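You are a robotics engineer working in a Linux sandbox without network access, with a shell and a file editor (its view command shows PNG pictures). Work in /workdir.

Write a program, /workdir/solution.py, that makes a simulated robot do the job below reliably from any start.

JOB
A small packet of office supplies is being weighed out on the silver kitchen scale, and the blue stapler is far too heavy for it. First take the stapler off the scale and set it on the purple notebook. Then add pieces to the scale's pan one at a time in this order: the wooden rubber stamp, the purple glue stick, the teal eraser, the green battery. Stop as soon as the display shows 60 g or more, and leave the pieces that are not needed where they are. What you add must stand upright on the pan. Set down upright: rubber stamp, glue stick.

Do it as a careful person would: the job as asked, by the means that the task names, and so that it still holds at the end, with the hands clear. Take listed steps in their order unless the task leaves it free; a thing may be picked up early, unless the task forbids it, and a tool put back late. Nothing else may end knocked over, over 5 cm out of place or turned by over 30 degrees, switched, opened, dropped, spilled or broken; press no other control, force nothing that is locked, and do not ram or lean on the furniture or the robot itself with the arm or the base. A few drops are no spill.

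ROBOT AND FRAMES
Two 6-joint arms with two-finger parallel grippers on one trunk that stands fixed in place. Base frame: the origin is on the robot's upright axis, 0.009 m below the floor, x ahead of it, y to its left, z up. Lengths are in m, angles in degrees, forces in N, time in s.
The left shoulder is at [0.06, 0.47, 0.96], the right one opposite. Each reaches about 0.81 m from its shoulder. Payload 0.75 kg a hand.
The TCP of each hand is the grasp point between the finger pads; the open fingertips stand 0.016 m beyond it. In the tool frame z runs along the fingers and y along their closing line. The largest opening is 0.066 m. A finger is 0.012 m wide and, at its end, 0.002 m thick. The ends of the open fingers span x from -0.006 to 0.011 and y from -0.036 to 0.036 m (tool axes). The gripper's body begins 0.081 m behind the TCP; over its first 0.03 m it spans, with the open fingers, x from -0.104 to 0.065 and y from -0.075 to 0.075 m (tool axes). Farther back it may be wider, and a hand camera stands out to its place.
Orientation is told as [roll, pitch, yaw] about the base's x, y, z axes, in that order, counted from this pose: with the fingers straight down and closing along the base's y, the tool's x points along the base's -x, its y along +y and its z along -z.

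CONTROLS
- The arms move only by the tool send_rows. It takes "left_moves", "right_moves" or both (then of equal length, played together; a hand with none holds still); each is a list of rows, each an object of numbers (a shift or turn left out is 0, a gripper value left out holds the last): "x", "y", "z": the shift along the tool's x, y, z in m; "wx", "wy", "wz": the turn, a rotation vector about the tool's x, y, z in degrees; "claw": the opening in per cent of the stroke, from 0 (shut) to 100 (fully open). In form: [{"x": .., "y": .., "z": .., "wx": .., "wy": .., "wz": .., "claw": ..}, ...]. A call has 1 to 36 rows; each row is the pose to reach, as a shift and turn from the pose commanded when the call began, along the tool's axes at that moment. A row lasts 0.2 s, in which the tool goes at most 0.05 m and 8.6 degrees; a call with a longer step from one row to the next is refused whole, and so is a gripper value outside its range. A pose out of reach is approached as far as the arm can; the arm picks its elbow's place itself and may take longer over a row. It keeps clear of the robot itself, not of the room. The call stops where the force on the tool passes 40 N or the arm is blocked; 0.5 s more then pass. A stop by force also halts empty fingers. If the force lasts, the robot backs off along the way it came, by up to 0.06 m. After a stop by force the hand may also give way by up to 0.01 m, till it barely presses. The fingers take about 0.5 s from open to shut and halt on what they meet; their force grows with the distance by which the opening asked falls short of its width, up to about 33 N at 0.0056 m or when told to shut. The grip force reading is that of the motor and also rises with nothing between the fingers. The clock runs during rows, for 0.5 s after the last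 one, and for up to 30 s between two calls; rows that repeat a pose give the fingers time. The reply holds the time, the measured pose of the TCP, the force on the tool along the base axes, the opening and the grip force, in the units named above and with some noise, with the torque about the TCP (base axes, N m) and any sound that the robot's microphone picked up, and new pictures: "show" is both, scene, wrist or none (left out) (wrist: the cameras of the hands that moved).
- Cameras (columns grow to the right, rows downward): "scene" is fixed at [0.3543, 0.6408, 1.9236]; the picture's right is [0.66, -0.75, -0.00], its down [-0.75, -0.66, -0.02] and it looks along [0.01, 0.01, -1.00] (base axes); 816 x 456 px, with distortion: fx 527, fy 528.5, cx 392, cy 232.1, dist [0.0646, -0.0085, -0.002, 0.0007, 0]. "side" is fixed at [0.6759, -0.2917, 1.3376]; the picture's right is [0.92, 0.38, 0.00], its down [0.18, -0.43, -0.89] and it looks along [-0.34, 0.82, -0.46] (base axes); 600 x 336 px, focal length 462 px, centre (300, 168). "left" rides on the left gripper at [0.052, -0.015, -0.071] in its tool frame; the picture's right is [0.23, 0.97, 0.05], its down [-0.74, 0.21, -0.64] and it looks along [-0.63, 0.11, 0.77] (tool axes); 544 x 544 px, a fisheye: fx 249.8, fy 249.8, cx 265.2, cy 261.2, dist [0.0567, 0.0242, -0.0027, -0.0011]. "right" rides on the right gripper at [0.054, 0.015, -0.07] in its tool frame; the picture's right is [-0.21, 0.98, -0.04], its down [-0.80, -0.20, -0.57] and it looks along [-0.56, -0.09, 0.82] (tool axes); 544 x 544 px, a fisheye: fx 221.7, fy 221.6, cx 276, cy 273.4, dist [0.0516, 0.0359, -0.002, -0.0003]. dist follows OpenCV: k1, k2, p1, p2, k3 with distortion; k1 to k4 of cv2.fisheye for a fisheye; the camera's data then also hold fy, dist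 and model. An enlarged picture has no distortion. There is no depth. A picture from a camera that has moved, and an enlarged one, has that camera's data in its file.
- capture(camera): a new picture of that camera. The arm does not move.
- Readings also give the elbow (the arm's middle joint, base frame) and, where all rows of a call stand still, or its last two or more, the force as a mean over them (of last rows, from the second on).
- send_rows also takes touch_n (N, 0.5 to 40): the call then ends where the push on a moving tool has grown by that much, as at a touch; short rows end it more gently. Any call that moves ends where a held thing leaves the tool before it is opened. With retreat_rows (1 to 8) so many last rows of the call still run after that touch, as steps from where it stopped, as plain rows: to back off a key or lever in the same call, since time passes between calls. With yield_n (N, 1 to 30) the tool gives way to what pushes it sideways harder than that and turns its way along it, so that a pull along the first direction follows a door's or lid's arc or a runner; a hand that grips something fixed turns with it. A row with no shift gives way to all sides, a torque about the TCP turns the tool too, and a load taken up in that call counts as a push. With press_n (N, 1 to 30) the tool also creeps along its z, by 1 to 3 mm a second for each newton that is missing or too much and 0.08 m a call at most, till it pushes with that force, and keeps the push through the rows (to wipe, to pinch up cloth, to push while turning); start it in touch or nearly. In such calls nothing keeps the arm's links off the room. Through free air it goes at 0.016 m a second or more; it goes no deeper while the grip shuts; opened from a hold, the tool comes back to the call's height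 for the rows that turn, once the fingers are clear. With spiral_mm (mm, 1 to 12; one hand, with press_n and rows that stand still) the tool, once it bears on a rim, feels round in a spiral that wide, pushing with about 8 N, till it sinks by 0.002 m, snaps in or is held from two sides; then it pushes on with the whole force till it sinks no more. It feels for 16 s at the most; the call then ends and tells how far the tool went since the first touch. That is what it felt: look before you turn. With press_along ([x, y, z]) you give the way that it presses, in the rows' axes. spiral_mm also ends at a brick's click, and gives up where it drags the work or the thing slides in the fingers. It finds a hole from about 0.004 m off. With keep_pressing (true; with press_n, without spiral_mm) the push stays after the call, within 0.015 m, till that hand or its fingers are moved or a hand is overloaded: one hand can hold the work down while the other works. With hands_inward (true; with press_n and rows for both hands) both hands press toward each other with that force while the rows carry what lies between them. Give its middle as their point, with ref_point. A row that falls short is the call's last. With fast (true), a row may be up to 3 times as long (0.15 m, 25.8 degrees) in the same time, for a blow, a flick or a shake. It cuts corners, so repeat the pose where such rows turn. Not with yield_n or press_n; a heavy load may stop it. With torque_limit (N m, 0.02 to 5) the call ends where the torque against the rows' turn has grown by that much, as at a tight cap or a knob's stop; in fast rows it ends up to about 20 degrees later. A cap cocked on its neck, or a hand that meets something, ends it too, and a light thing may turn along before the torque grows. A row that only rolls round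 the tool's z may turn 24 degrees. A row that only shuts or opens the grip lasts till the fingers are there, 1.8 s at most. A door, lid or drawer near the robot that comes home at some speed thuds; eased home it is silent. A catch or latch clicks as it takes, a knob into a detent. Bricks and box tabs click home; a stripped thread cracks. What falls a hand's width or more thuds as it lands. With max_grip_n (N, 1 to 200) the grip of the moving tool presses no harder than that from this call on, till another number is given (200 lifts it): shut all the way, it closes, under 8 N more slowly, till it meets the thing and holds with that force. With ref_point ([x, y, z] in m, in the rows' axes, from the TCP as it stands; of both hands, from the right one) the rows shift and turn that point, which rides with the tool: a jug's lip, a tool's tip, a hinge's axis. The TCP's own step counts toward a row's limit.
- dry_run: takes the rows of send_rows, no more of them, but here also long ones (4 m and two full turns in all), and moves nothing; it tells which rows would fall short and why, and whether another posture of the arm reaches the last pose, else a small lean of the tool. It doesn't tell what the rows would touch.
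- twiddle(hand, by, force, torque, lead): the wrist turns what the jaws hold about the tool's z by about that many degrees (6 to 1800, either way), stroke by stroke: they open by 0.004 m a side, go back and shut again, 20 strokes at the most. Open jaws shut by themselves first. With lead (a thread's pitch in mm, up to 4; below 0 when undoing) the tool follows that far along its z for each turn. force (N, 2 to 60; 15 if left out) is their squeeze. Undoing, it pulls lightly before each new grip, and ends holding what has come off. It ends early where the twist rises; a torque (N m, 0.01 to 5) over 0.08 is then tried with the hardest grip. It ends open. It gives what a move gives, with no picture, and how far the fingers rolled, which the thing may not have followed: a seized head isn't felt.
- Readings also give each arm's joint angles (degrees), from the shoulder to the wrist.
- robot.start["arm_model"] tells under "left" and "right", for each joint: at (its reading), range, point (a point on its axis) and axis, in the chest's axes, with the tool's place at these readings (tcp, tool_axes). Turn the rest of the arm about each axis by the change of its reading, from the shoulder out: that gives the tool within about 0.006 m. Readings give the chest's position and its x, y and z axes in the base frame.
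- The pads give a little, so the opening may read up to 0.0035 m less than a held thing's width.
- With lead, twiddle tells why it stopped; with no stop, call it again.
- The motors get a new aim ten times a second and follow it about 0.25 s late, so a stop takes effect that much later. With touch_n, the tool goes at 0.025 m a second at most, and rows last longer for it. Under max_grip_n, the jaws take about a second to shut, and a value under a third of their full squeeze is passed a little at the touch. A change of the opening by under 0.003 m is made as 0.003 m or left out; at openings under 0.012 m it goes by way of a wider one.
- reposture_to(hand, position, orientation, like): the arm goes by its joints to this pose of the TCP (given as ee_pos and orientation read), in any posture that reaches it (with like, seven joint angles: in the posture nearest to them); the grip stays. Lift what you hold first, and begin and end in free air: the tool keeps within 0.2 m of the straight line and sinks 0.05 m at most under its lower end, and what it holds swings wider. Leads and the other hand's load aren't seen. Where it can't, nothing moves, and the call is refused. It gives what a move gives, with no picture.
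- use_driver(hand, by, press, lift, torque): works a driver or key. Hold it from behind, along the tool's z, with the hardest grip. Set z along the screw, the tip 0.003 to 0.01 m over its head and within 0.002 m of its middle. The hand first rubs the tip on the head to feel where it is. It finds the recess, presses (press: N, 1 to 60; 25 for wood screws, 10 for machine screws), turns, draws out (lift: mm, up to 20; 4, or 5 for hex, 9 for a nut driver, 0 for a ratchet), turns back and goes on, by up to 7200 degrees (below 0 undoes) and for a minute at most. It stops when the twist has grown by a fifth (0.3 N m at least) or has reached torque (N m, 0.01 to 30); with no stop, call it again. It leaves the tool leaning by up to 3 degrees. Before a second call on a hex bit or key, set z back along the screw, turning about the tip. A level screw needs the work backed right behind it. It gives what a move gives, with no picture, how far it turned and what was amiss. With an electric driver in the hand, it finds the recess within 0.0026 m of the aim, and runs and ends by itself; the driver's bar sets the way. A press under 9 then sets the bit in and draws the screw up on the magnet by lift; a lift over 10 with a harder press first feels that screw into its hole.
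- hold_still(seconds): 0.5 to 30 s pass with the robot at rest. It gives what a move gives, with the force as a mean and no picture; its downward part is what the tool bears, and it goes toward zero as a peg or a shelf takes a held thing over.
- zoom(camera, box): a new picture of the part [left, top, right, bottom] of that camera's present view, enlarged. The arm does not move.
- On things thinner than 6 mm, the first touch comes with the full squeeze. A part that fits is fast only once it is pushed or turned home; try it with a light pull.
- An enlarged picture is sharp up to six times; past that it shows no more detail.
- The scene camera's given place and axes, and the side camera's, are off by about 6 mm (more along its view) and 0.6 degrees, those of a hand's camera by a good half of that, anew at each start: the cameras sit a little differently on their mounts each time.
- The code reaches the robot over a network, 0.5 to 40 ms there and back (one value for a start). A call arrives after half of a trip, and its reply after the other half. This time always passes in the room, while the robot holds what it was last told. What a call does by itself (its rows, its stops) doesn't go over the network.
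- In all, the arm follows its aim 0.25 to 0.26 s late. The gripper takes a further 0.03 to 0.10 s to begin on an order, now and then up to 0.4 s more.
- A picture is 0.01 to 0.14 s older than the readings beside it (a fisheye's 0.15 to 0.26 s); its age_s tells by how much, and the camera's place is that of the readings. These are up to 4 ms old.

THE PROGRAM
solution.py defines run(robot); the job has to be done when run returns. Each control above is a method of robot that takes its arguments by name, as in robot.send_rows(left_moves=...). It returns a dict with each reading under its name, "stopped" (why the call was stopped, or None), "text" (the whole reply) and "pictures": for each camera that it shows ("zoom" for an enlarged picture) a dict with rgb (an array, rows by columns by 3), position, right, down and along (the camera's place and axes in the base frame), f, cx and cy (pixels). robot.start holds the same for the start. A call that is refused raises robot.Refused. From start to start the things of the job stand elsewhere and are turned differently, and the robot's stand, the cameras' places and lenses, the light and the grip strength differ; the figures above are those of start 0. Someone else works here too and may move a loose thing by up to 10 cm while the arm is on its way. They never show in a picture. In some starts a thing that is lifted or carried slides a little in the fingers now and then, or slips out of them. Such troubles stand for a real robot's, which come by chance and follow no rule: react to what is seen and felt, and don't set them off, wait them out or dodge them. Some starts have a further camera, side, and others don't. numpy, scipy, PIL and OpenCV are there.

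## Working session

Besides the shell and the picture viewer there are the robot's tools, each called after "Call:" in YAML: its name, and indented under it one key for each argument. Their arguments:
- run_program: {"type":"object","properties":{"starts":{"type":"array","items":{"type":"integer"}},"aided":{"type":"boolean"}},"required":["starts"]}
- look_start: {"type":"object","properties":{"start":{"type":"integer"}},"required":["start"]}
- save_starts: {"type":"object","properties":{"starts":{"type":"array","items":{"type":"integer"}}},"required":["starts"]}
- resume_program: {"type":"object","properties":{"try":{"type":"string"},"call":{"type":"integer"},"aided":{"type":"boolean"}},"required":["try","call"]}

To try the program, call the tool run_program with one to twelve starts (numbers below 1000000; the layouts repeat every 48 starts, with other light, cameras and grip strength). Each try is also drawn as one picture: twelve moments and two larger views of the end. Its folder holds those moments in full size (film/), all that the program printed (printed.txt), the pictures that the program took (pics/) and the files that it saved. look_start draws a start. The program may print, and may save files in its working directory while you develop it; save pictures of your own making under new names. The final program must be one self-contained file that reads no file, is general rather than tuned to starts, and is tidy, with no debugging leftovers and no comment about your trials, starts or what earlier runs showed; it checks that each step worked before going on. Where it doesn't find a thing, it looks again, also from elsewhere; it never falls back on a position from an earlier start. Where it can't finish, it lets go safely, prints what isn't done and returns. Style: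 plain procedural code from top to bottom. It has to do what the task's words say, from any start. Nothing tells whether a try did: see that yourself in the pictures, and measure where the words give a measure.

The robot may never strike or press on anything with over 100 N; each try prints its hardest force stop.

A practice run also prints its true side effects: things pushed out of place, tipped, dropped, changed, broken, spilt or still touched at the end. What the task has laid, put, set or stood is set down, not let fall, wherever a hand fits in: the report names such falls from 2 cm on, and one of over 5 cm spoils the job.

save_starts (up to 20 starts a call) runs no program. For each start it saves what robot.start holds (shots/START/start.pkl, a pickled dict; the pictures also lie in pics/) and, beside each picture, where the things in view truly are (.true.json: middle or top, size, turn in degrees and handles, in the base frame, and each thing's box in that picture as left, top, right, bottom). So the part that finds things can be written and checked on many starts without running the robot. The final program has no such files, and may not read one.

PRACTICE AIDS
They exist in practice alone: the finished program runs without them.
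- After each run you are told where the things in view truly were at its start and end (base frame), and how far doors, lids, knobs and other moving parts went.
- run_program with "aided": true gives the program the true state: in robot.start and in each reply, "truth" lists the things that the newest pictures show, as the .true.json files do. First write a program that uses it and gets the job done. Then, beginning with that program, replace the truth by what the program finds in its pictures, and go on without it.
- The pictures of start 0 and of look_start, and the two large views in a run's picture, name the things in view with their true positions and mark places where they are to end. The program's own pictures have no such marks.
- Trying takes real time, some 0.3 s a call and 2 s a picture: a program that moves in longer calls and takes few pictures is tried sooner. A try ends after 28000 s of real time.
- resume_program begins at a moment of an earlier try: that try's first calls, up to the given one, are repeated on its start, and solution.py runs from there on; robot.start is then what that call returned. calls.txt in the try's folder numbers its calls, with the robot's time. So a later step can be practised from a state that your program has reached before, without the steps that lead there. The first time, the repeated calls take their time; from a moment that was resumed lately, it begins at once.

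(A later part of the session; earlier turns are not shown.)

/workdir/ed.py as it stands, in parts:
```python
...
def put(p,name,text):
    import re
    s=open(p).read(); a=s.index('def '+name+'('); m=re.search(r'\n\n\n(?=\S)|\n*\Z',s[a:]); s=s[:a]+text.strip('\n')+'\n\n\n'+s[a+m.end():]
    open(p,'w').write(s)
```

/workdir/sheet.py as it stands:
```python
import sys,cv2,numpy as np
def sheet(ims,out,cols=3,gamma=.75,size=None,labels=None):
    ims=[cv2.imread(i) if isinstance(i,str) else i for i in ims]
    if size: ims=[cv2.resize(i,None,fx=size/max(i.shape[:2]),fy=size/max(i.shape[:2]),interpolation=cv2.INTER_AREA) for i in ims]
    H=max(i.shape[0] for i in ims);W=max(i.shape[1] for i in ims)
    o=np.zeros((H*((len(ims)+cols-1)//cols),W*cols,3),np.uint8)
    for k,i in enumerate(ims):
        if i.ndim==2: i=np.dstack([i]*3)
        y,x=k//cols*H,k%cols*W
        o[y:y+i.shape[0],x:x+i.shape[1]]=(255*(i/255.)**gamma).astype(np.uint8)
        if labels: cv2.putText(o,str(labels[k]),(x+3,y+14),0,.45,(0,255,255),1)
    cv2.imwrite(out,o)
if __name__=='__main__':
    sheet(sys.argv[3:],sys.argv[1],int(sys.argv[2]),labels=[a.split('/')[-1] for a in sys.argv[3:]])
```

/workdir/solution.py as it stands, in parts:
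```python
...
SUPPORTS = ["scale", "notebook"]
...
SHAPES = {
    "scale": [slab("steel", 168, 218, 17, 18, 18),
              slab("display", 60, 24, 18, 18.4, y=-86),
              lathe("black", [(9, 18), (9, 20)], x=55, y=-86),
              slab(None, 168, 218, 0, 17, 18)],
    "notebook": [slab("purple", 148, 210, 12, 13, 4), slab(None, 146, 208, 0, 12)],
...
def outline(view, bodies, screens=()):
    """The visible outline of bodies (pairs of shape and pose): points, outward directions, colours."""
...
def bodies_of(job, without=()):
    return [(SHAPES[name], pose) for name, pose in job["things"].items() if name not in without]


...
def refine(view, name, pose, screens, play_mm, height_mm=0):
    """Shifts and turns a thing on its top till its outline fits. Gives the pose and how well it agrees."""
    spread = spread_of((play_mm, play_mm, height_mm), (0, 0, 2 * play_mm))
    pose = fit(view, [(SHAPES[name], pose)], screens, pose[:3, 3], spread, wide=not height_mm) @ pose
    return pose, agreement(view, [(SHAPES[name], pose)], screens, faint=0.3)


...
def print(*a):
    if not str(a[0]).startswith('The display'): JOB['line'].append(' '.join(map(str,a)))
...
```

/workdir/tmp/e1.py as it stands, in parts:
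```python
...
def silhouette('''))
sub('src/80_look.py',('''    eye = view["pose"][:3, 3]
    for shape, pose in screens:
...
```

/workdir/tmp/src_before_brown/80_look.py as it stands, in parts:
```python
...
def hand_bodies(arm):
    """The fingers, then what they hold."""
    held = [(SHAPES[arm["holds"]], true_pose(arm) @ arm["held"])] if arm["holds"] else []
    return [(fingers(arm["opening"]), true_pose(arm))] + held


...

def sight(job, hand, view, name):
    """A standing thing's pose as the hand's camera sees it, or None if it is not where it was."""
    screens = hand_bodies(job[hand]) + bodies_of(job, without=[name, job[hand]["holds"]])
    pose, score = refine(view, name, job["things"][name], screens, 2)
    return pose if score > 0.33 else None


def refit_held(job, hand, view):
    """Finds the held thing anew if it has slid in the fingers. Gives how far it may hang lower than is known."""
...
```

View /workdir/tmp/a.png

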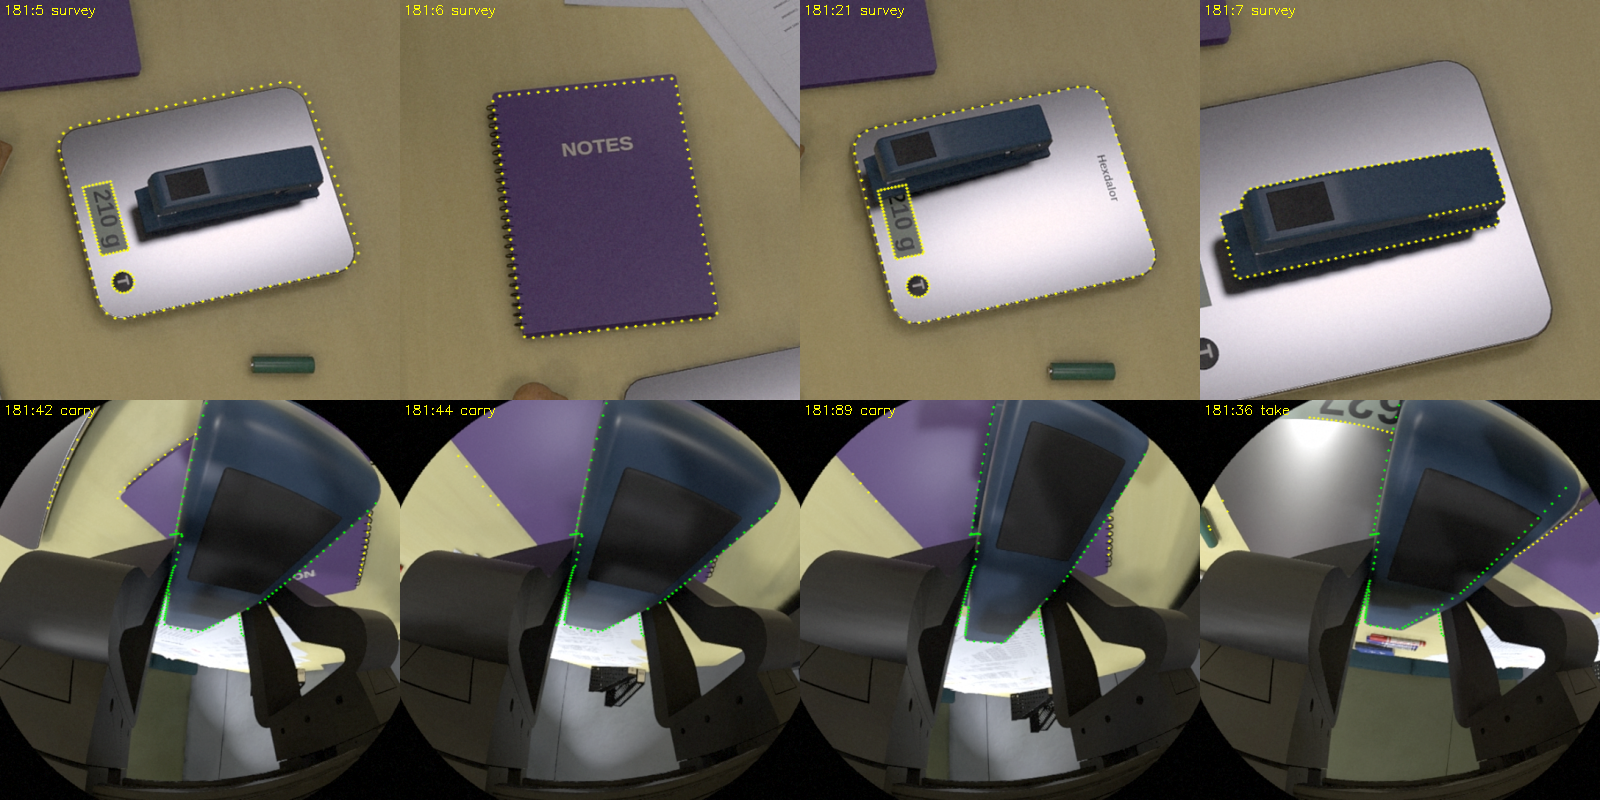

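```bash
cd /workdir && cat > tmp/e5.py <<'E'
from ed import *
put('src/80_look.py','sight','''
def sight(job, hand, view, name):
    """A standing thing's pose as the hand's camera sees it, or None if it is seen not to be where it was."""
    screens = hand_bodies(job[hand]) + bodies_of(job, without=[name, job[hand]["holds"]])
    pose, score = refine(view, name, job["things"][name], screens, 2)
    edges_hidden = name in SUPPORTS and len(outline(view, [(SHAPES[name], pose)], screens)[0]) < 12
    return pose if score > 0.33 or edges_hidden else None
''')
E
python -c "exec(open('tmp/e5.py').read())"; ./mk.sh; wc -l solution.py; awk 'length>120' solution.py
python - <<'E'
import ast,re
src=open('/workdir/solution.py').read(); tree=ast.parse(src)
used={n.id for n in ast.walk(tree) if isinstance(n,ast.Name) and isinstance(n.ctx,ast.Load)}
top=[n.name for n in tree.body if isinstance(n,ast.FunctionDef)]+[t.id for n in tree.body if isinstance(n,ast.Assign) for x in n.targets for t in ast.walk(x) if isinstance(t,ast.Name)]+[a.asname or a.name for n in tree.body if isinstance(n,(ast.Import,ast.ImportFrom)) for a in n.names]
print('unused top:',[t for t in top if t not in used])
for f in tree.body:
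    if isinstance(f,ast.FunctionDef):
        st={n.id for n in ast.walk(f) if isinstance(n,ast.Name) and isinstance(n.ctx,ast.Store)}|{a.arg for a in f.args.args}; ld={n.id for n in ast.walk(f) if isinstance(n,ast.Name) and isinstance(n.ctx,ast.Load)}
        if st-ld-{'_'}: print(f.name,st-ld-{'_'})
E
grep -n "open(\|pickle\|truth\|Spy\|imwrite\|sleep\|print(" solution.py; grep -n "#" solution.py | grep -v -- "-----"; cat src/85_display.py
```

```text
1419 solution.py
unused top: ['run']
774:def footprint(points):
785:            heights = np.maximum(heights, footprint(points) * points[:, 2].max())
786:    own = ndimage.binary_dilation(footprint(apply(job["things"][name], box_points(name))))
794:    among = footprint(np.vstack([apply(pose, CORNERS[name]) for name, pose in job["things"].items()]))
1396:            print(f"The display shows {weights[-1]} g.")
1419:    print(f"The packet is not weighed out: {undone}." if undone else "Done.")
79:# A shape is a list of convex parts. Sizes are given in mm from the middle of the foot.
108:# In the order in which they are looked for: what may carry or hide another thing comes before it.
133:# The ways in which each thing can rest on a flat top, with its middle over the origin.
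744:# Points on the open hand in the tool's axes (mm), each with the room that it needs below it.
1050:# Each sign as pen strokes through points (column, row) of a 10 x 10 grid.
1093:# Waist angles at which the folded right and left arm leave the overhead camera a clear view.
1244:    # A stapler on its side is gripped from lid to base, and so gently that it doesn't staple.
1342:            # The hand was stopped, or the support has been moved: take the thing back to where it stood.
# ---------------------------------------------------------------- reading the display

# Each sign as pen strokes through points (column, row) of a 10 x 10 grid.
SIGNS = {"0": "40 11 04 05 18 49 59 88 95 94 81 50 40",
         "1": "11 50 59, 19 99",
         "2": "02 11 40 60 81 92 84 26 08 09 99",
         "3": "02 11 40 60 81 92 83 64 44, 64 85 97 88 59 39 18 07",
         "4": "79 70 60 06 07 96 97 06",
         "5": "80 10 04 24 43 63 84 96 88 59 39 18 07",
         "6": "82 71 50 21 04 06 18 49 69 88 96 84 63 43 05",
         "7": "00 90 81 45 39",
         "8": "44 13 02 11 40 50 81 92 83 54 15 07 18 49 59 88 97 85 44",
         "9": "07 18 49 78 95 93 81 50 30 11 03 14 35 55 93",
         "g": "90 97 88 59 39 18, 92 50 30 11 03 15 36 56 94"}


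def lettering(grams):
    """How the display draws a weight, at two pixels to the mm."""
    digits, ink = str(grams), np.zeros((46, 106), np.uint8)
    places = [(digit, 24 * (index - len(digits) / 2) - 8, -4) for index, digit in enumerate(digits)]
    for sign, x, y in places + [("g", 12 * len(digits) + 4.5, 4)]:
        for stroke in SIGNS[sign].split(","):
            points = (np.array([list(point) for point in stroke.split()], float) - 4.5) * (1.76, 2.95) + (x, y)
            points = points * (0.92 if grams > 99 else 1) + (53, 24)
            cv2.polylines(ink, [np.rint(16 * points).astype(np.int32)], False, 255, 4, cv2.LINE_AA, 4)
    return ink.astype(np.float32)


def strokes_in(image):
    return cv2.GaussianBlur(image, (0, 0), 1.3) - cv2.GaussianBlur(image, (0, 0), 5)


def read_display(view, scale, least):
    """The grams that the display of the scale at this pose shows (least or more), or None if that is not clear."""
    face = np.moveaxis(np.mgrid[-0.071:-0.101:60j, -0.03:0.03:120j][::-1], 0, -1)
    pixels = project(view, apply(scale, at_height(face, 0.0184)))
    dark = cv2.morphologyEx(sample(view["colours"][..., 0], pixels), cv2.MORPH_BLACKHAT, np.ones((13, 13)))
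    scores = np.array([cv2.matchTemplate(strokes_in(dark), strokes_in(lettering(grams)), cv2.TM_CCOEFF_NORMED).max()
                       * (grams >= least) for grams in range(400)])
    clear = scores.max() > 0.6 and abs(scores[:ENOUGH].max() - scores[ENOUGH:].max()) > 0.015
    return int(scores.argmax()) if clear else None
```

Call:
run_program:
  starts: [188,189,190,191,192,193,194,195,196,197,198,199]

```text
start 188: the program ran to its end; ended at 139 s after 123 calls; force stops 0; side effects: none; picture: runs/029_start188/film.png
truly, at the start (base frame, m): stapler middle [0.494, -0.064, 0.786], turned -97.0 degrees; notebook middle [0.385, 0.197, 0.758], turned 178.0 degrees; rubber stamp middle [0.282, 0.006, 0.791], turned 131.0 degrees; kitchen scale pan top [0.494, -0.064, 0.77], turned -97.0 degrees; glue stick middle [0.38, -0.275, 0.8], turned 123.0 degrees; punch lever middle [0.505, -0.344, 0.818], turned to -0.0 degrees (shut 0.0, open 30.0); punch pins middle [0.472, -0.337, 0.794], slid to -0.0 (shut 0.0, open 0.008); battery middle [0.433, -0.193, 0.759], turned -126.0 degrees; hole punch middle [0.495, -0.342, 0.775], turned -103.0 degrees; kitchen scale tare button middle [0.384, -0.106, 0.771], slid to -0.0 (shut 0.0, open 0.002); stapler arm middle [0.487, -0.063, 0.809], turned to -0.0 degrees (shut 0.0, open 6.0); eraser middle [0.294, -0.147, 0.758], turned -95.0 degrees; clear key middle [0.607, -0.325, 0.767], slid to -0.0 (shut 0.0, open 0.002); kitchen scale middle [0.476, -0.061, 0.761], turned -97.0 degrees; one key middle [0.628, -0.31, 0.767], slid to -0.0 (shut 0.0, open 0.002); zero key middle [0.624, -0.347, 0.767], slid to -0.0 (shut 0.0, open 0.002)
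truly, at the end (base frame, m): stapler middle [0.365, 0.168, 0.781], turned -32.0 degrees; notebook middle [0.386, 0.197, 0.758], turned 178.0 degrees; rubber stamp middle [0.514, -0.037, 0.809], turned 158.0 degrees; kitchen scale pan top [0.494, -0.064, 0.77], turned -97.0 degrees; glue stick middle [0.494, -0.094, 0.818], turned 119.0 degrees; punch lever middle [0.505, -0.344, 0.818], turned to -0.0 degrees (shut 0.0, open 30.0); punch pins middle [0.472, -0.337, 0.794], slid to -0.0 (shut 0.0, open 0.008); hole punch middle [0.495, -0.342, 0.775], turned -103.0 degrees; battery middle [0.433, -0.193, 0.759], turned -126.0 degrees; document middle [0.587, 0.445, 0.753], its own corners [[0.467, 0.582, 0.752], [0.418, 0.378, 0.754], [0.707, 0.308, 0.752], [0.756, 0.513, 0.754]], 100% lying open; eraser middle [0.294, -0.147, 0.758], turned -95.0 degrees; clear key middle [0.607, -0.325, 0.767], slid to -0.0 (shut 0.0, open 0.002)
truly, parts that move: punch lever turns from 0 (shut) to 30 (open) degrees: -0 at the start, -0 to -0 on the way, -0 at the end; punch pins slides from 0 (shut) to 8 (open) mm: -0 at the start, -0 to -0 on the way, -0 at the end; kitchen scale tare button slides from 0 (shut) to 2 (open) mm: -0 at the start, -0 to -0 on the way, -0 at the end; stapler arm turns from 0 (shut) to 6 (open) degrees: -0 at the start, -0 to -0 on the way, -0 at the end; clear key slides from 0 (shut) to 2 (open) mm: -0 at the start, -0 to -0 on the way, -0 at the end; one key slides from 0 (shut) to 2 (open) mm: -0 at the start, -0 to -0 on the way, -0 at the end; zero key slides from 0 (shut) to 2 (open) mm: -0 at the start, -0 to -0 on the way, -0 at the end; four key slides from 0 (shut) to 2 (open) mm: -0 at the start, -0 to -0 on the way, -0 at the end
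The display shows 0 g.
The display shows 45 g.
The display shows 85 g.
Done.

start 189: the program ran to its end; ended at 143 s after 126 calls; force stops 0; side effects: none; picture: runs/029_start189/film.png
truly, at the start (base frame, m): stapler middle [0.51, -0.027, 0.788], turned -101.0 degrees; notebook middle [0.444, 0.204, 0.76], turned -2.0 degrees; rubber stamp middle [0.245, 0.014, 0.793], turned 82.0 degrees; kitchen scale pan top [0.51, -0.027, 0.772], turned -101.0 degrees; glue stick middle [0.333, -0.243, 0.802], turned -172.0 degrees; eraser middle [0.319, -0.107, 0.76], turned -95.0 degrees; kitchen scale tare button middle [0.397, -0.06, 0.773], slid to -0.0 (shut 0.0, open 0.002); stapler arm middle [0.504, -0.026, 0.811], turned to -0.0 degrees (shut 0.0, open 6.0); punch lever middle [0.455, -0.321, 0.82], turned to -0.0 degrees (shut 0.0, open 30.0); kitchen scale middle [0.493, -0.023, 0.763], turned -101.0 degrees; hole punch middle [0.448, -0.315, 0.777], turned -128.0 degrees; battery middle [0.548, -0.195, 0.761], turned -97.0 degrees; equals key middle [0.606, -0.281, 0.769], slid to -0.0 (shut 0.0, open 0.002); plus key middle [0.593, -0.305, 0.769], slid to -0.0 (shut 0.0, open 0.002); zero key middle [0.62, -0.258, 0.769], slid to -0.0 (shut 0.0, open 0.002); clear key middle [0.633, -0.234, 0.769], slid to -0.0 (shut 0.0, open 0.002)
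truly, at the end (base frame, m): stapler middle [0.448, 0.204, 0.783], turned -36.0 degrees; notebook middle [0.444, 0.204, 0.76], turned -2.0 degrees; rubber stamp middle [0.531, -0.002, 0.811], turned 154.0 degrees; kitchen scale pan top [0.51, -0.027, 0.772], turned -101.0 degrees; glue stick middle [0.491, -0.051, 0.82], turned -147.0 degrees; punch lever middle [0.455, -0.321, 0.82], turned to -0.0 degrees (shut 0.0, open 30.0); punch pins middle [0.429, -0.3, 0.796], slid to -0.0 (shut 0.0, open 0.008); hole punch middle [0.448, -0.315, 0.777], turned -128.0 degrees; plus key middle [0.593, -0.305, 0.769], slid to -0.0 (shut 0.0, open 0.002); stapler arm middle [0.444, 0.199, 0.806], turned to -0.0 degrees (shut 0.0, open 6.0)
truly, parts that move: kitchen scale tare button slides from 0 (shut) to 2 (open) mm: -0 at the start, -0 to -0 on the way, -0 at the end; stapler arm turns from 0 (shut) to 6 (open) degrees: -0 at the start, -0 to -0 on the way, -0 at the end; punch lever turns from 0 (shut) to 30 (open) degrees: -0 at the start, -0 to -0 on the way, -0 at the end; equals key slides from 0 (shut) to 2 (open) mm: -0 at the start, -0 to -0 on the way, -0 at the end; plus key slides from 0 (shut) to 2 (open) mm: -0 at the start, -0 to -0 on the way, -0 at the end; zero key slides from 0 (shut) to 2 (open) mm: -0 at the start, -0 to -0 on the way, -0 at the end; clear key slides from 0 (shut) to 2 (open) mm: -0 at the start, -0 to -0 on the way, -0 at the end; one key slides from 0 (shut) to 2 (open) mm: -0 at the start, -0 to -0 on the way, -0 at the end
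The display shows 0 g.
The display shows 45 g.
The display shows 85 g.
Done.

start 190: the program ran to its end; ended at 139 s after 131 calls; force stops 0; side effects: none; picture: runs/029_start190/film.png
truly, at the start (base frame, m): stapler middle [0.513, 0.042, 0.776], turned -93.0 degrees; notebook middle [0.371, 0.257, 0.748], turned 14.0 degrees; rubber stamp middle [0.328, 0.072, 0.781], turned -178.0 degrees; kitchen scale pan top [0.513, 0.042, 0.76], turned -93.0 degrees; glue stick middle [0.369, -0.213, 0.79], turned -121.0 degrees; eraser middle [0.301, -0.03, 0.747], turned -48.0 degrees; stapler arm middle [0.506, 0.042, 0.798], turned to -0.0 degrees (shut 0.0, open 6.0); kitchen scale tare button middle [0.407, -0.008, 0.761], slid to -0.0 (shut 0.0, open 0.002); kitchen scale middle [0.495, 0.043, 0.751], turned -93.0 degrees; punch lever middle [0.499, -0.224, 0.807], turned to -0.0 degrees (shut 0.0, open 30.0); punch pins middle [0.476, -0.248, 0.783], slid to -0.0 (shut 0.0, open 0.008); battery middle [0.527, -0.121, 0.749], turned -66.0 degrees; hole punch middle [0.493, -0.231, 0.765], turned -44.0 degrees; document middle [0.641, 0.446, 0.743], its own corners [[0.461, 0.474, 0.742], [0.554, 0.286, 0.744], [0.82, 0.418, 0.745], [0.727, 0.606, 0.745]], 100% lying open; document middle [0.537, 0.539, 0.743], its own corners [[0.403, 0.663, 0.742], [0.376, 0.455, 0.744], [0.67, 0.416, 0.742], [0.698, 0.624, 0.744]], 100% lying open; document middle [0.665, 0.429, 0.744], its own corners [[0.485, 0.457, 0.744], [0.579, 0.269, 0.743], [0.844, 0.402, 0.747], [0.75, 0.589, 0.744]], 100% lying open
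truly, at the end (base frame, m): stapler middle [0.376, 0.258, 0.771], turned -17.0 degrees; notebook middle [0.371, 0.257, 0.748], turned 14.0 degrees; rubber stamp middle [0.517, 0.085, 0.799], turned 178.0 degrees; kitchen scale pan top [0.513, 0.042, 0.76], turned -93.0 degrees; glue stick middle [0.488, 0.0, 0.808], turned -40.0 degrees; punch pins middle [0.476, -0.248, 0.783], slid to -0.0 (shut 0.0, open 0.008); stapler arm middle [0.374, 0.251, 0.793], turned to -0.0 degrees (shut 0.0, open 6.0); document middle [0.537, 0.539, 0.743], its own corners [[0.403, 0.663, 0.742], [0.376, 0.455, 0.744], [0.67, 0.416, 0.742], [0.698, 0.624, 0.744]], 100% lying open; punch lever middle [0.499, -0.224, 0.807], turned to -0.0 degrees (shut 0.0, open 30.0); hole punch middle [0.493, -0.231, 0.765], turned -44.0 degrees
truly, parts that move: stapler arm turns from 0 (shut) to 6 (open) degrees: -0 at the start, -0 to -0 on the way, -0 at the end; kitchen scale tare button slides from 0 (shut) to 2 (open) mm: -0 at the start, -0 to -0 on the way, -0 at the end; punch lever turns from 0 (shut) to 30 (open) degrees: -0 at the start, -0 to -0 on the way, -0 at the end; punch pins slides from 0 (shut) to 8 (open) mm: -0 at the start, -0 to -0 on the way, -0 at the end; clear key slides from 0 (shut) to 2 (open) mm: -0 at the start, -0 to -0 on the way, -0 at the end; one key slides from 0 (shut) to 2 (open) mm: -0 at the start, -0 to -0 on the way, -0 at the end; zero key slides from 0 (shut) to 2 (open) mm: -0 at the start, -0 to -0 on the way, -0 at the end; four key slides from 0 (shut) to 2 (open) mm: -0 at the start, -0 to -0 on the way, -0 at the end
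The display shows 0 g.
The display shows 45 g.
The display shows 85 g.
Done.

start 191: the program ran to its end; ended at 166 s after 160 calls; force stops 0; side effects: none; picture: runs/029_start191/film.png
truly, at the start (base frame, m): stapler middle [0.515, -0.014, 0.774], turned -78.0 degrees; notebook middle [0.398, 0.213, 0.746], turned 3.0 degrees; rubber stamp middle [0.265, 0.05, 0.779], turned -36.0 degrees; kitchen scale pan top [0.515, -0.014, 0.758], turned -78.0 degrees; glue stick middle [0.324, -0.174, 0.788], turned 122.0 degrees; kitchen scale tare button middle [0.425, -0.09, 0.759], slid to -0.0 (shut 0.0, open 0.002); eraser middle [0.3, -0.067, 0.746], turned -83.0 degrees; stapler arm middle [0.508, -0.016, 0.797], turned to -0.0 degrees (shut 0.0, open 6.0); kitchen scale middle [0.498, -0.018, 0.749], turned -78.0 degrees; battery middle [0.51, -0.176, 0.747], turned -55.0 degrees; punch lever middle [0.51, -0.324, 0.806], turned to -0.0 degrees (shut 0.0, open 30.0); punch pins middle [0.476, -0.326, 0.782], slid to -0.0 (shut 0.0, open 0.008); hole punch middle [0.5, -0.324, 0.763], turned -85.0 degrees; clear key middle [0.602, -0.293, 0.755], slid to -0.0 (shut 0.0, open 0.002); zero key middle [0.604, -0.32, 0.755], slid to -0.0 (shut 0.0, open 0.002); one key middle [0.628, -0.292, 0.755], slid to -0.0 (shut 0.0, open 0.002)
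truly, at the end (base frame, m): stapler middle [0.403, 0.21, 0.769], turned -26.0 degrees; notebook middle [0.398, 0.213, 0.746], turned 3.0 degrees; rubber stamp middle [0.525, 0.017, 0.797], turned 27.0 degrees; kitchen scale pan top [0.515, -0.014, 0.758], turned -78.0 degrees; glue stick middle [0.492, -0.048, 0.806], turned 142.0 degrees; punch pins middle [0.476, -0.326, 0.782], slid to -0.0 (shut 0.0, open 0.008); punch lever middle [0.51, -0.324, 0.806], turned to -0.0 degrees (shut 0.0, open 30.0); hole punch middle [0.5, -0.324, 0.763], turned -85.0 degrees; document middle [0.582, 0.469, 0.741], its own corners [[0.458, 0.601, 0.74], [0.416, 0.396, 0.742], [0.706, 0.336, 0.74], [0.749, 0.541, 0.742]], 100% lying open; stapler arm middle [0.4, 0.204, 0.792], turned to -0.0 degrees (shut 0.0, open 6.0); plus key middle [0.606, -0.374, 0.755], slid to -0.0 (shut 0.0, open 0.002); equals key middle [0.605, -0.347, 0.755], slid to -0.0 (shut 0.0, open 0.002)
truly, parts that move: kitchen scale tare button slides from 0 (shut) to 2 (open) mm: -0 at the start, -0 to -0 on the way, -0 at the end; stapler arm turns from 0 (shut) to 6 (open) degrees: -0 at the start, -0 to -0 on the way, -0 at the end; punch lever turns from 0 (shut) to 30 (open) degrees: -0 at the start, -0 to -0 on the way, -0 at the end; punch pins slides from 0 (shut) to 8 (open) mm: -0 at the start, -0 to -0 on the way, -0 at the end; clear key slides from 0 (shut) to 2 (open) mm: -0 at the start, -0 to -0 on the way, -0 at the end; zero key slides from 0 (shut) to 2 (open) mm: -0 at the start, -0 to -0 on the way, -0 at the end; one key slides from 0 (shut) to 2 (open) mm: -0 at the start, -0 to -0 on the way, -0 at the end; plus key slides from 0 (shut) to 2 (open) mm: -0 at the start, -0 to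 -0 on the way, -0 at the end
The display shows 0 g.
The display shows 45 g.
The display shows 85 g.
Done.

start 192: the program ran to its end; ended at 154 s after 127 calls; force stops 0; side effects: none; picture: runs/029_start192/film.png
truly, at the start (base frame, m): stapler middle [0.546, 0.789, 0.793], turned -48.0 degrees; notebook middle [0.321, 0.919, 0.765], turned 43.0 degrees; rubber stamp middle [0.27, 0.659, 0.798], turned 178.0 degrees; kitchen scale pan top [0.546, 0.789, 0.777], turned -48.0 degrees; glue stick middle [0.541, 0.597, 0.807], turned 84.0 degrees; eraser middle [0.441, 0.603, 0.765], turned -53.0 degrees
truly, at the end (base frame, m): stapler middle [0.311, 0.926, 0.788], turned 15.0 degrees; notebook middle [0.305, 0.924, 0.765], turned 44.0 degrees; rubber stamp middle [0.519, 0.804, 0.816], turned -153.0 degrees; kitchen scale pan top [0.546, 0.789, 0.777], turned -48.0 degrees; glue stick middle [0.554, 0.755, 0.825], turned 45.0 degrees
truly, parts that move: punch lever turns from 0 (shut) to 30 (open) degrees: -0 at the start, -0 to -0 on the way, -0 at the end; punch pins slides from 0 (shut) to 8 (open) mm: -0 at the start, -0 to -0 on the way, -0 at the end; kitchen scale tare button slides from 0 (shut) to 2 (open) mm: -0 at the start, -0 to -0 on the way, -0 at the end; stapler arm turns from 0 (shut) to 6 (open) degrees: -0 at the start, -0 to -0 on the way, -0 at the end; clear key slides from 0 (shut) to 2 (open) mm: -0 at the start, -0 to -0 on the way, -0 at the end; zero key slides from 0 (shut) to 2 (open) mm: -0 at the start, -0 to -0 on the way, -0 at the end; one key slides from 0 (shut) to 2 (open) mm: -0 at the start, -0 to -0 on the way, -0 at the end; four key slides from 0 (shut) to 2 (open) mm: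 -0 at the start, -0 to -0 on the way, -0 at the end
The display shows 0 g.
The display shows 45 g.
The display shows 85 g.
Done.

start 193: the program ran to its end; ended at 147 s after 144 calls; force stops 0; side effects: none; picture: runs/029_start193/film.png
truly, at the start (base frame, m): stapler middle [0.549, -0.007, 0.778], turned -86.0 degrees; notebook middle [0.417, 0.209, 0.751], turned -174.0 degrees; rubber stamp middle [0.232, 0.098, 0.783], turned -15.0 degrees; kitchen scale pan top [0.549, -0.007, 0.762], turned -86.0 degrees; glue stick middle [0.374, -0.197, 0.793], turned 172.0 degrees; eraser middle [0.336, -0.082, 0.75], turned -53.0 degrees; kitchen scale tare button middle [0.449, -0.069, 0.763], slid to -0.0 (shut 0.0, open 0.002); stapler arm middle [0.542, -0.008, 0.801], turned to -0.0 degrees (shut 0.0, open 6.0); punch lever middle [0.526, -0.276, 0.81], turned to -0.0 degrees (shut 0.0, open 30.0); punch pins middle [0.494, -0.286, 0.786], slid to -0.0 (shut 0.0, open 0.008); kitchen scale middle [0.531, -0.009, 0.753], turned -86.0 degrees; hole punch middle [0.517, -0.279, 0.768], turned -73.0 degrees; battery middle [0.592, -0.169, 0.751], turned -62.0 degrees; document middle [0.565, 0.493, 0.746], its own corners [[0.431, 0.615, 0.744], [0.406, 0.406, 0.747], [0.7, 0.371, 0.745], [0.725, 0.579, 0.747]], 100% lying open
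truly, at the end (base frame, m): stapler middle [0.415, 0.207, 0.773], turned -32.0 degrees; notebook middle [0.417, 0.209, 0.751], turned -174.0 degrees; rubber stamp middle [0.548, 0.021, 0.801], turned 78.0 degrees; kitchen scale pan top [0.549, -0.007, 0.762], turned -86.0 degrees; glue stick middle [0.539, -0.054, 0.811], turned -168.0 degrees; punch pins middle [0.494, -0.286, 0.786], slid to -0.0 (shut 0.0, open 0.008); punch lever middle [0.526, -0.276, 0.81], turned to -0.0 degrees (shut 0.0, open 30.0); document middle [0.565, 0.493, 0.746], its own corners [[0.431, 0.615, 0.744], [0.406, 0.406, 0.747], [0.7, 0.371, 0.745], [0.725, 0.579, 0.747]], 100% lying open; hole punch middle [0.517, -0.279, 0.768], turned -73.0 degrees; document middle [0.596, 0.528, 0.746], its own corners [[0.462, 0.651, 0.746], [0.436, 0.443, 0.745], [0.73, 0.405, 0.745], [0.757, 0.613, 0.75]], 100% lying open; stapler arm middle [0.411, 0.202, 0.796], turned to -0.0 degrees (shut 0.0, open 6.0)
truly, parts that move: kitchen scale tare button slides from 0 (shut) to 2 (open) mm: -0 at the start, -0 to -0 on the way, -0 at the end; stapler arm turns from 0 (shut) to 6 (open) degrees: -0 at the start, -0 to -0 on the way, -0 at the end; punch lever turns from 0 (shut) to 30 (open) degrees: -0 at the start, -0 to -0 on the way, -0 at the end; punch pins slides from 0 (shut) to 8 (open) mm: -0 at the start, -0 to -0 on the way, -0 at the end; seven key slides from 0 (shut) to 2 (open) mm: -0 at the start, -0 to -0 on the way, -0 at the end; four key slides from 0 (shut) to 2 (open) mm: -0 at the start, -0 to -0 on the way, -0 at the end; one key slides from 0 (shut) to 2 (open) mm: -0 at the start, -0 to -0 on the way, -0 at the end; clear key slides from 0 (shut) to 2 (open) mm: -0 at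 the start, -0 to -0 on the way, -0 at the end
The display shows 0 g.
The display shows 45 g.
The display shows 85 g.
Done.

start 194: the program ran to its end; ended at 146 s after 127 calls; force stops 0; side effects: none; picture: runs/029_start194/film.png
truly, at the start (base frame, m): stapler middle [0.52, -0.008, 0.785], turned -90.0 degrees; notebook middle [0.439, 0.233, 0.757], turned -11.0 degrees; rubber stamp middle [0.294, 0.112, 0.79], turned 97.0 degrees; kitchen scale pan top [0.52, -0.008, 0.769], turned -90.0 degrees; glue stick middle [0.392, -0.14, 0.799], turned -132.0 degrees; eraser middle [0.302, 0.005, 0.757], turned -63.0 degrees; kitchen scale tare button middle [0.416, -0.063, 0.77], slid to -0.0 (shut 0.0, open 0.002); stapler arm middle [0.513, -0.008, 0.808], turned to -0.0 degrees (shut 0.0, open 6.0); punch lever middle [0.462, -0.278, 0.817], turned to -0.0 degrees (shut 0.0, open 30.0); kitchen scale middle [0.502, -0.008, 0.76], turned -90.0 degrees; punch pins middle [0.431, -0.288, 0.793], slid to -0.0 (shut 0.0, open 0.008); battery middle [0.512, -0.136, 0.758], turned -89.0 degrees; hole punch middle [0.454, -0.281, 0.774], turned -72.0 degrees
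truly, at the end (base frame, m): stapler middle [0.442, 0.229, 0.78], turned -42.0 degrees; notebook middle [0.439, 0.233, 0.757], turned -11.0 degrees; rubber stamp middle [0.534, 0.022, 0.808], turned 166.0 degrees; kitchen scale pan top [0.52, -0.008, 0.769], turned -90.0 degrees; glue stick middle [0.49, -0.037, 0.817], turned -136.0 degrees; punch pins middle [0.431, -0.288, 0.793], slid to -0.0 (shut 0.0, open 0.008); punch lever middle [0.462, -0.278, 0.817], turned to -0.0 degrees (shut 0.0, open 30.0); hole punch middle [0.454, -0.281, 0.774], turned -72.0 degrees; stapler arm middle [0.437, 0.224, 0.803], turned to -0.0 degrees (shut 0.0, open 6.0)
truly, parts that move: kitchen scale tare button slides from 0 (shut) to 2 (open) mm: -0 at the start, -0 to -0 on the way, -0 at the end; stapler arm turns from 0 (shut) to 6 (open) degrees: -0 at the start, -0 to -0 on the way, -0 at the end; punch lever turns from 0 (shut) to 30 (open) degrees: -0 at the start, -0 to -0 on the way, -0 at the end; punch pins slides from 0 (shut) to 8 (open) mm: -0 at the start, -0 to -0 on the way, -0 at the end; clear key slides from 0 (shut) to 2 (open) mm: -0 at the start, -0 to -0 on the way, -0 at the end; one key slides from 0 (shut) to 2 (open) mm: -0 at the start, -0 to -0 on the way, -0 at the end; zero key slides from 0 (shut) to 2 (open) mm: -0 at the start, -0 to -0 on the way, -0 at the end; four key slides from 0 (shut) to 2 (open) mm: -0 at the start, -0 to -0 on the way, -0 at the end
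The display shows 0 g.
The display shows 45 g.
The display shows 85 g.
Done.

start 195: the program ran to its end; ended at 156 s after 129 calls; force stops 0; side effects: none; picture: runs/029_start195/film.png
truly, at the start (base frame, m): stapler middle [0.543, -0.011, 0.777], turned -89.0 degrees; notebook middle [0.432, 0.211, 0.75], turned -5.0 degrees; rubber stamp middle [0.215, 0.006, 0.782], turned -52.0 degrees; kitchen scale pan top [0.543, -0.011, 0.761], turned -89.0 degrees; glue stick middle [0.367, -0.158, 0.792], turned -110.0 degrees; punch lever middle [0.529, -0.262, 0.809], turned to -0.0 degrees (shut 0.0, open 30.0); punch pins middle [0.502, -0.282, 0.785], slid to -0.0 (shut 0.0, open 0.008); kitchen scale tare button middle [0.439, -0.067, 0.762], slid to -0.0 (shut 0.0, open 0.002); eraser middle [0.33, -0.062, 0.749], turned -115.0 degrees; hole punch middle [0.521, -0.268, 0.767], turned -53.0 degrees; stapler arm middle [0.536, -0.011, 0.8], turned to -0.0 degrees (shut 0.0, open 6.0); battery middle [0.565, -0.175, 0.75], turned -131.0 degrees; kitchen scale middle [0.525, -0.011, 0.752], turned -89.0 degrees; clear key middle [0.643, -0.258, 0.759], slid to -0.0 (shut 0.0, open 0.002); zero key middle [0.643, -0.285, 0.759], slid to -0.0 (shut 0.0, open 0.002); equals key middle [0.643, -0.312, 0.759], slid to -0.0 (shut 0.0, open 0.002)
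truly, at the end (base frame, m): stapler middle [0.441, 0.204, 0.772], turned -51.0 degrees; notebook middle [0.432, 0.211, 0.75], turned -5.0 degrees; rubber stamp middle [0.556, 0.018, 0.8], turned 75.0 degrees; kitchen scale pan top [0.543, -0.012, 0.761], turned -89.0 degrees; glue stick middle [0.514, -0.042, 0.81], turned -79.0 degrees; punch pins middle [0.502, -0.282, 0.785], slid to -0.0 (shut 0.0, open 0.008); punch lever middle [0.529, -0.262, 0.809], turned to -0.0 degrees (shut 0.0, open 30.0); hole punch middle [0.521, -0.268, 0.767], turned -53.0 degrees; stapler arm middle [0.435, 0.2, 0.795], turned to -0.0 degrees (shut 0.0, open 6.0)
truly, parts that move: punch lever turns from 0 (shut) to 30 (open) degrees: -0 at the start, -0 to -0 on the way, -0 at the end; punch pins slides from 0 (shut) to 8 (open) mm: -0 at the start, -0 to -0 on the way, -0 at the end; kitchen scale tare button slides from 0 (shut) to 2 (open) mm: -0 at the start, -0 to -0 on the way, -0 at the end; stapler arm turns from 0 (shut) to 6 (open) degrees: -0 at the start, -0 to -0 on the way, -0 at the end; clear key slides from 0 (shut) to 2 (open) mm: -0 at the start, -0 to -0 on the way, -0 at the end; zero key slides from 0 (shut) to 2 (open) mm: -0 at the start, -0 to -0 on the way, -0 at the end; equals key slides from 0 (shut) to 2 (open) mm: -0 at the start, -0 to -0 on the way, -0 at the end; one key slides from 0 (shut) to 2 (open) mm: -0 at the start, -0 to -0 on the way, -0 at the end
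The display shows 0 g.
The display shows 45 g.
The display shows 85 g.
Done.

start 196: the program ran to its end; ended at 146 s after 127 calls; force stops 0; side effects: none; picture: runs/029_start196/film.png
truly, at the start (base frame, m): stapler middle [0.659, 0.376, 0.794], turned -98.0 degrees; notebook middle [0.578, 0.613, 0.766], turned 4.0 degrees; rubber stamp middle [0.399, 0.439, 0.799], turned -131.0 degrees; kitchen scale pan top [0.659, 0.376, 0.778], turned -98.0 degrees; glue stick middle [0.444, 0.178, 0.808], turned 165.0 degrees; eraser middle [0.439, 0.366, 0.765], turned -45.0 degrees; kitchen scale tare button middle [0.548, 0.337, 0.779], slid to -0.0 (shut 0.0, open 0.002); punch lever middle [0.624, 0.095, 0.825], turned to -0.0 degrees (shut 0.0, open 30.0); hole punch middle [0.616, 0.099, 0.783], turned -115.0 degrees; stapler arm middle [0.652, 0.377, 0.816], turned to -0.0 degrees (shut 0.0, open 6.0); battery middle [0.607, 0.219, 0.767], turned -121.0 degrees; kitchen scale middle [0.641, 0.379, 0.769], turned -98.0 degrees
truly, at the end (base frame, m): stapler middle [0.581, 0.615, 0.789], turned -25.0 degrees; notebook middle [0.578, 0.613, 0.766], turned 4.0 degrees; rubber stamp middle [0.664, 0.404, 0.817], turned -173.0 degrees; kitchen scale pan top [0.659, 0.376, 0.778], turned -98.0 degrees; glue stick middle [0.64, 0.334, 0.826], turned -147.0 degrees; copier power button middle [0.379, -0.7, 1.033], slid to -0.0 (shut 0.0, open 0.002); copier start button middle [0.464, -0.706, 1.033], slid to -0.0 (shut 0.0, open 0.002)
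truly, parts that move: kitchen scale tare button slides from 0 (shut) to 2 (open) mm: -0 at the start, -0 to -0 on the way, -0 at the end; punch lever turns from 0 (shut) to 30 (open) degrees: -0 at the start, -0 to -0 on the way, -0 at the end; stapler arm turns from 0 (shut) to 6 (open) degrees: -0 at the start, -0 to -0 on the way, -0 at the end; zero key slides from 0 (shut) to 2 (open) mm: -0 at the start, -0 to -0 on the way, -0 at the end; seven key slides from 0 (shut) to 2 (open) mm: -0 at the start, -0 to -0 on the way, -0 at the end; equals key slides from 0 (shut) to 2 (open) mm: -0 at the start, -0 to -0 on the way, -0 at the end; punch pins slides from 0 (shut) to 8 (open) mm: -0 at the start, -0 to -0 on the way, -0 at the end; clear key slides from 0 (shut) to 2 (open) mm: -0 at the start, -0 to -0 on the way, -0 at the end
The display shows 0 g.
The display shows 45 g.
The display shows 85 g.
Done.

start 197: the program ran to its end; ended at 141 s after 125 calls; force stops 0; side effects: none; picture: runs/029_start197/film.png
truly, at the start (base frame, m): stapler middle [0.537, 0.108, 0.789], turned -86.0 degrees; notebook middle [0.403, 0.321, 0.761], turned 2.0 degrees; rubber stamp middle [0.276, 0.206, 0.794], turned 150.0 degrees; kitchen scale pan top [0.536, 0.108, 0.773], turned -86.0 degrees; glue stick middle [0.334, -0.056, 0.803], turned -157.0 degrees; eraser middle [0.343, 0.028, 0.761], turned -114.0 degrees; kitchen scale tare button middle [0.436, 0.046, 0.774], slid to -0.0 (shut 0.0, open 0.002); battery middle [0.503, -0.058, 0.762], turned -98.0 degrees; stapler arm middle [0.53, 0.108, 0.812], turned to -0.0 degrees (shut 0.0, open 6.0); punch lever middle [0.564, -0.172, 0.821], turned to -0.0 degrees (shut 0.0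, open 30.0); kitchen scale middle [0.519, 0.107, 0.764], turned -86.0 degrees; hole punch middle [0.555, -0.17, 0.778], turned -102.0 degrees; clear key middle [0.669, -0.089, 0.77], slid to -0.0 (shut 0.0, open 0.002); zero key middle [0.673, -0.116, 0.77], slid to -0.0 (shut 0.0, open 0.002); equals key middle [0.676, -0.143, 0.77], slid to -0.0 (shut 0.0, open 0.002); one key middle [0.695, -0.086, 0.77], slid to -0.0 (shut 0.0, open 0.002)
truly, at the end (base frame, m): stapler middle [0.408, 0.32, 0.784], turned -28.0 degrees; notebook middle [0.403, 0.321, 0.761], turned 2.0 degrees; rubber stamp middle [0.534, 0.137, 0.812], turned 169.0 degrees; kitchen scale pan top [0.536, 0.108, 0.773], turned -86.0 degrees; glue stick middle [0.541, 0.077, 0.821], turned -129.0 degrees; stapler arm middle [0.405, 0.314, 0.807], turned to -0.0 degrees (shut 0.0, open 6.0); document middle [0.547, 0.615, 0.756], its own corners [[0.409, 0.734, 0.755], [0.389, 0.525, 0.757], [0.684, 0.496, 0.755], [0.705, 0.705, 0.757]], 100% lying open; document middle [0.577, 0.651, 0.756], its own corners [[0.44, 0.771, 0.756], [0.418, 0.562, 0.755], [0.713, 0.531, 0.756], [0.735, 0.739, 0.761]], 100% lying open
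truly, parts that move: kitchen scale tare button slides from 0 (shut) to 2 (open) mm: -0 at the start, -0 to -0 on the way, -0 at the end; stapler arm turns from 0 (shut) to 6 (open) degrees: -0 at the start, -0 to -0 on the way, -0 at the end; punch lever turns from 0 (shut) to 30 (open) degrees: -0 at the start, -0 to -0 on the way, -0 at the end; clear key slides from 0 (shut) to 2 (open) mm: -0 at the start, -0 to -0 on the way, -0 at the end; zero key slides from 0 (shut) to 2 (open) mm: -0 at the start, -0 to -0 on the way, -0 at the end; equals key slides from 0 (shut) to 2 (open) mm: -0 at the start, -0 to -0 on the way, -0 at the end; one key slides from 0 (shut) to 2 (open) mm: -0 at the start, -0 to -0 on the way, -0 at the end; four key slides from 0 (shut) to 2 (open) mm: -0 at the start, -0 to -0 on the way, -0 at the end
The display shows 0 g.
The display shows 45 g.
The display shows 85 g.
Done.

start 198: the program ran to its end; ended at 183 s after 168 calls; force stops 0; side effects: none; picture: runs/029_start198/film.png
truly, at the start (base frame, m): stapler middle [0.571, -0.024, 0.779], turned -101.0 degrees; notebook middle [0.492, 0.213, 0.752], turned -7.0 degrees; rubber stamp middle [0.27, 0.084, 0.784], turned -174.0 degrees; kitchen scale pan top [0.571, -0.024, 0.763], turned -101.0 degrees; glue stick middle [0.369, -0.199, 0.794], turned -148.0 degrees; eraser middle [0.337, -0.103, 0.751], turned -103.0 degrees; kitchen scale tare button middle [0.459, -0.058, 0.764], slid to -0.0 (shut 0.0, open 0.002); punch lever middle [0.505, -0.295, 0.811], turned to -0.0 degrees (shut 0.0, open 30.0); punch pins middle [0.472, -0.295, 0.787], slid to -0.0 (shut 0.0, open 0.008); stapler arm middle [0.565, -0.022, 0.802], turned to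 -0.0 degrees (shut 0.0, open 6.0); hole punch middle [0.496, -0.295, 0.769], turned -89.0 degrees; kitchen scale middle [0.554, -0.02, 0.754], turned -101.0 degrees; battery middle [0.567, -0.165, 0.752], turned -79.0 degrees
truly, at the end (base frame, m): stapler middle [0.496, 0.235, 0.777], turned 85.0 degrees; notebook middle [0.493, 0.214, 0.752], turned -6.0 degrees; rubber stamp middle [0.565, 0.008, 0.802], turned -101.0 degrees; kitchen scale pan top [0.571, -0.023, 0.763], turned -101.0 degrees; glue stick middle [0.565, -0.066, 0.812], turned -178.0 degrees; punch pins middle [0.472, -0.295, 0.787], slid to -0.0 (shut 0.0, open 0.008); punch lever middle [0.505, -0.295, 0.811], turned to -0.0 degrees (shut 0.0, open 30.0); hole punch middle [0.496, -0.295, 0.769], turned -89.0 degrees; stapler arm middle [0.491, 0.258, 0.775], turned to -0.0 degrees (shut 0.0, open 6.0)
truly, parts that move: kitchen scale tare button slides from 0 (shut) to 2 (open) mm: -0 at the start, -0 to -0 on the way, -0 at the end; punch lever turns from 0 (shut) to 30 (open) degrees: -0 at the start, -0 to -0 on the way, -0 at the end; punch pins slides from 0 (shut) to 8 (open) mm: -0 at the start, -0 to -0 on the way, -0 at the end; stapler arm turns from 0 (shut) to 6 (open) degrees: -0 at the start, -0 to 0.5 on the way, -0 at the end; clear key slides from 0 (shut) to 2 (open) mm: -0 at the start, -0 to -0 on the way, -0 at the end; zero key slides from 0 (shut) to 2 (open) mm: -0 at the start, -0 to -0 on the way, -0 at the end; one key slides from 0 (shut) to 2 (open) mm: -0 at the start, -0 to -0 on the way, -0 at the end; silver clip jaw turns from 0 (shut) to 30 (open) degrees: -0 at the start, -0 to -0 on the way, -0 at the end
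The display shows 0 g.
The display shows 45 g.
The display shows 85 g.
Done.

start 199: the program ran to its end; ended at 141 s after 130 calls; force stops 0; side effects: none; picture: runs/029_start199/film.png
truly, at the start (base frame, m): stapler middle [0.601, 0.411, 0.792], turned -106.0 degrees; notebook middle [0.521, 0.662, 0.765], turned -4.0 degrees; rubber stamp middle [0.349, 0.469, 0.797], turned -56.0 degrees; glue stick middle [0.448, 0.258, 0.807], turned -180.0 degrees; eraser middle [0.416, 0.356, 0.764], turned -102.0 degrees; punch pins middle [0.495, 0.162, 0.8], slid to -0.0 (shut 0.0, open 0.008); kitchen scale tare button middle [0.486, 0.387, 0.777], slid to -0.0 (shut 0.0, open 0.002); punch lever middle [0.527, 0.153, 0.824], turned to -0.0 degrees (shut 0.0, open 30.0); hole punch middle [0.518, 0.156, 0.782], turned -105.0 degrees; stapler arm middle [0.594, 0.413, 0.815], turned to -0.0 degrees (shut 0.0, open 6.0); kitchen scale middle [0.584, 0.416, 0.767], turned -106.0 degrees; battery middle [0.551, 0.253, 0.765], turned -82.0 degrees
truly, at the end (base frame, m): stapler middle [0.526, 0.661, 0.787], turned -34.0 degrees; notebook middle [0.521, 0.662, 0.765], turned -4.0 degrees; rubber stamp middle [0.624, 0.435, 0.815], turned -31.0 degrees; kitchen scale pan top [0.601, 0.411, 0.776], turned -106.0 degrees; glue stick middle [0.57, 0.405, 0.825], turned -155.0 degrees; copier power button middle [0.307, -0.658, 1.031], slid to -0.0 (shut 0.0, open 0.002); copier start button middle [0.392, -0.666, 1.031], slid to -0.0 (shut 0.0, open 0.002)
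truly, parts that move: punch pins slides from 0 (shut) to 8 (open) mm: -0 at the start, -0 to -0 on the way, -0 at the end; kitchen scale tare button slides from 0 (shut) to 2 (open) mm: -0 at the start, -0 to -0 on the way, -0 at the end; punch lever turns from 0 (shut) to 30 (open) degrees: -0 at the start, -0 to -0 on the way, -0 at the end; stapler arm turns from 0 (shut) to 6 (open) degrees: -0 at the start, -0 to -0 on the way, -0 at the end; clear key slides from 0 (shut) to 2 (open) mm: -0 at the start, -0 to -0 on the way, -0 at the end; silver clip jaw turns from 0 (shut) to 30 (open) degrees: -0 at the start, -0 to -0 on the way, -0 at the end; one key slides from 0 (shut) to 2 (open) mm: -0 at the start, -0 to -0 on the way, -0 at the end; four key slides from 0 (shut) to 2 (open) mm: -0 at the start, -0 to -0 on the way, -0 at the end
The display shows 0 g.
The display shows 45 g.
The display shows 85 g.
Done.
```

```bash
cd /workdir && cat > tmp/final.py <<'E'
from dev import *
import os
ims=[];lab=[]
for s in range(188,200):
    d=f'runs/029_start{s}'; fs=sorted(glob.glob(d+'/pics/*.png'))
    last=max(i for i,f in enumerate(fs) if f.endswith('scene.png'))
    print(s,''.join({'scene':'S','zoom':'','left':'l','right':'r','side':''}[os.path.basename(f)[4:-4]] for f in fs if not os.path.basename(f).startswith('000')))
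    for f in fs[last+1:last+3]:
        im=cv2.imread(f); H,W=im.shape[:2]; ims.append(im[:,max(0,(W-H)//2):(W+H)//2]); lab.append(str(s))
sheet(ims,'tmp/a.png',6,size=270,labels=lab)
ims=[];lab=[]
for s,a,n in((191,0,8),(192,2,8),(198,3,8)):
    fs=[f for f in sorted(glob.glob(f'runs/029_start{s}/pics/*.png')) if ('left' in f or 'right' in f) and '/000' not in f]
    for f in fs[a:a+n]: ims.append(cv2.imread(f)); lab.append(f'{s} '+os.path.basename(f)[:5])
sheet(ims,'tmp/b.png',8,size=220,labels=lab)
E
python -c "exec(open('tmp/final.py').read())"; cmp solution.py runs/029_start199/solution.py && echo same
```

```text
188 SrrrrrrrrrrSrrrrrrrrrrSrrrrrrrrrS
189 SllllllllllSllllllllllSrrrrrrrrrrS
190 SllllllllllSlllllllllSrrrrrrrrrrS
191 SllSlllllllllSllllllllllSrrrrrrrrrS
192 SllllllllllSllllllllllSlllllllllS
193 SllllllllllSlllllllllllSrrrrrrrrrrS
194 SllllllllllSllllllllllSrrrrrrrrrS
195 SllllllllllSlllllllllllSrrrrrrrrrS
196 SllllllllllSllllllllllSllllllllllS
197 SllllllllllSllllllllllSllllllllllS
198 SllllllSlllllllllSlllllllllllSrrrrrrrrrrS
199 SllllllllllSllllllllllSlllllllllS
same
```

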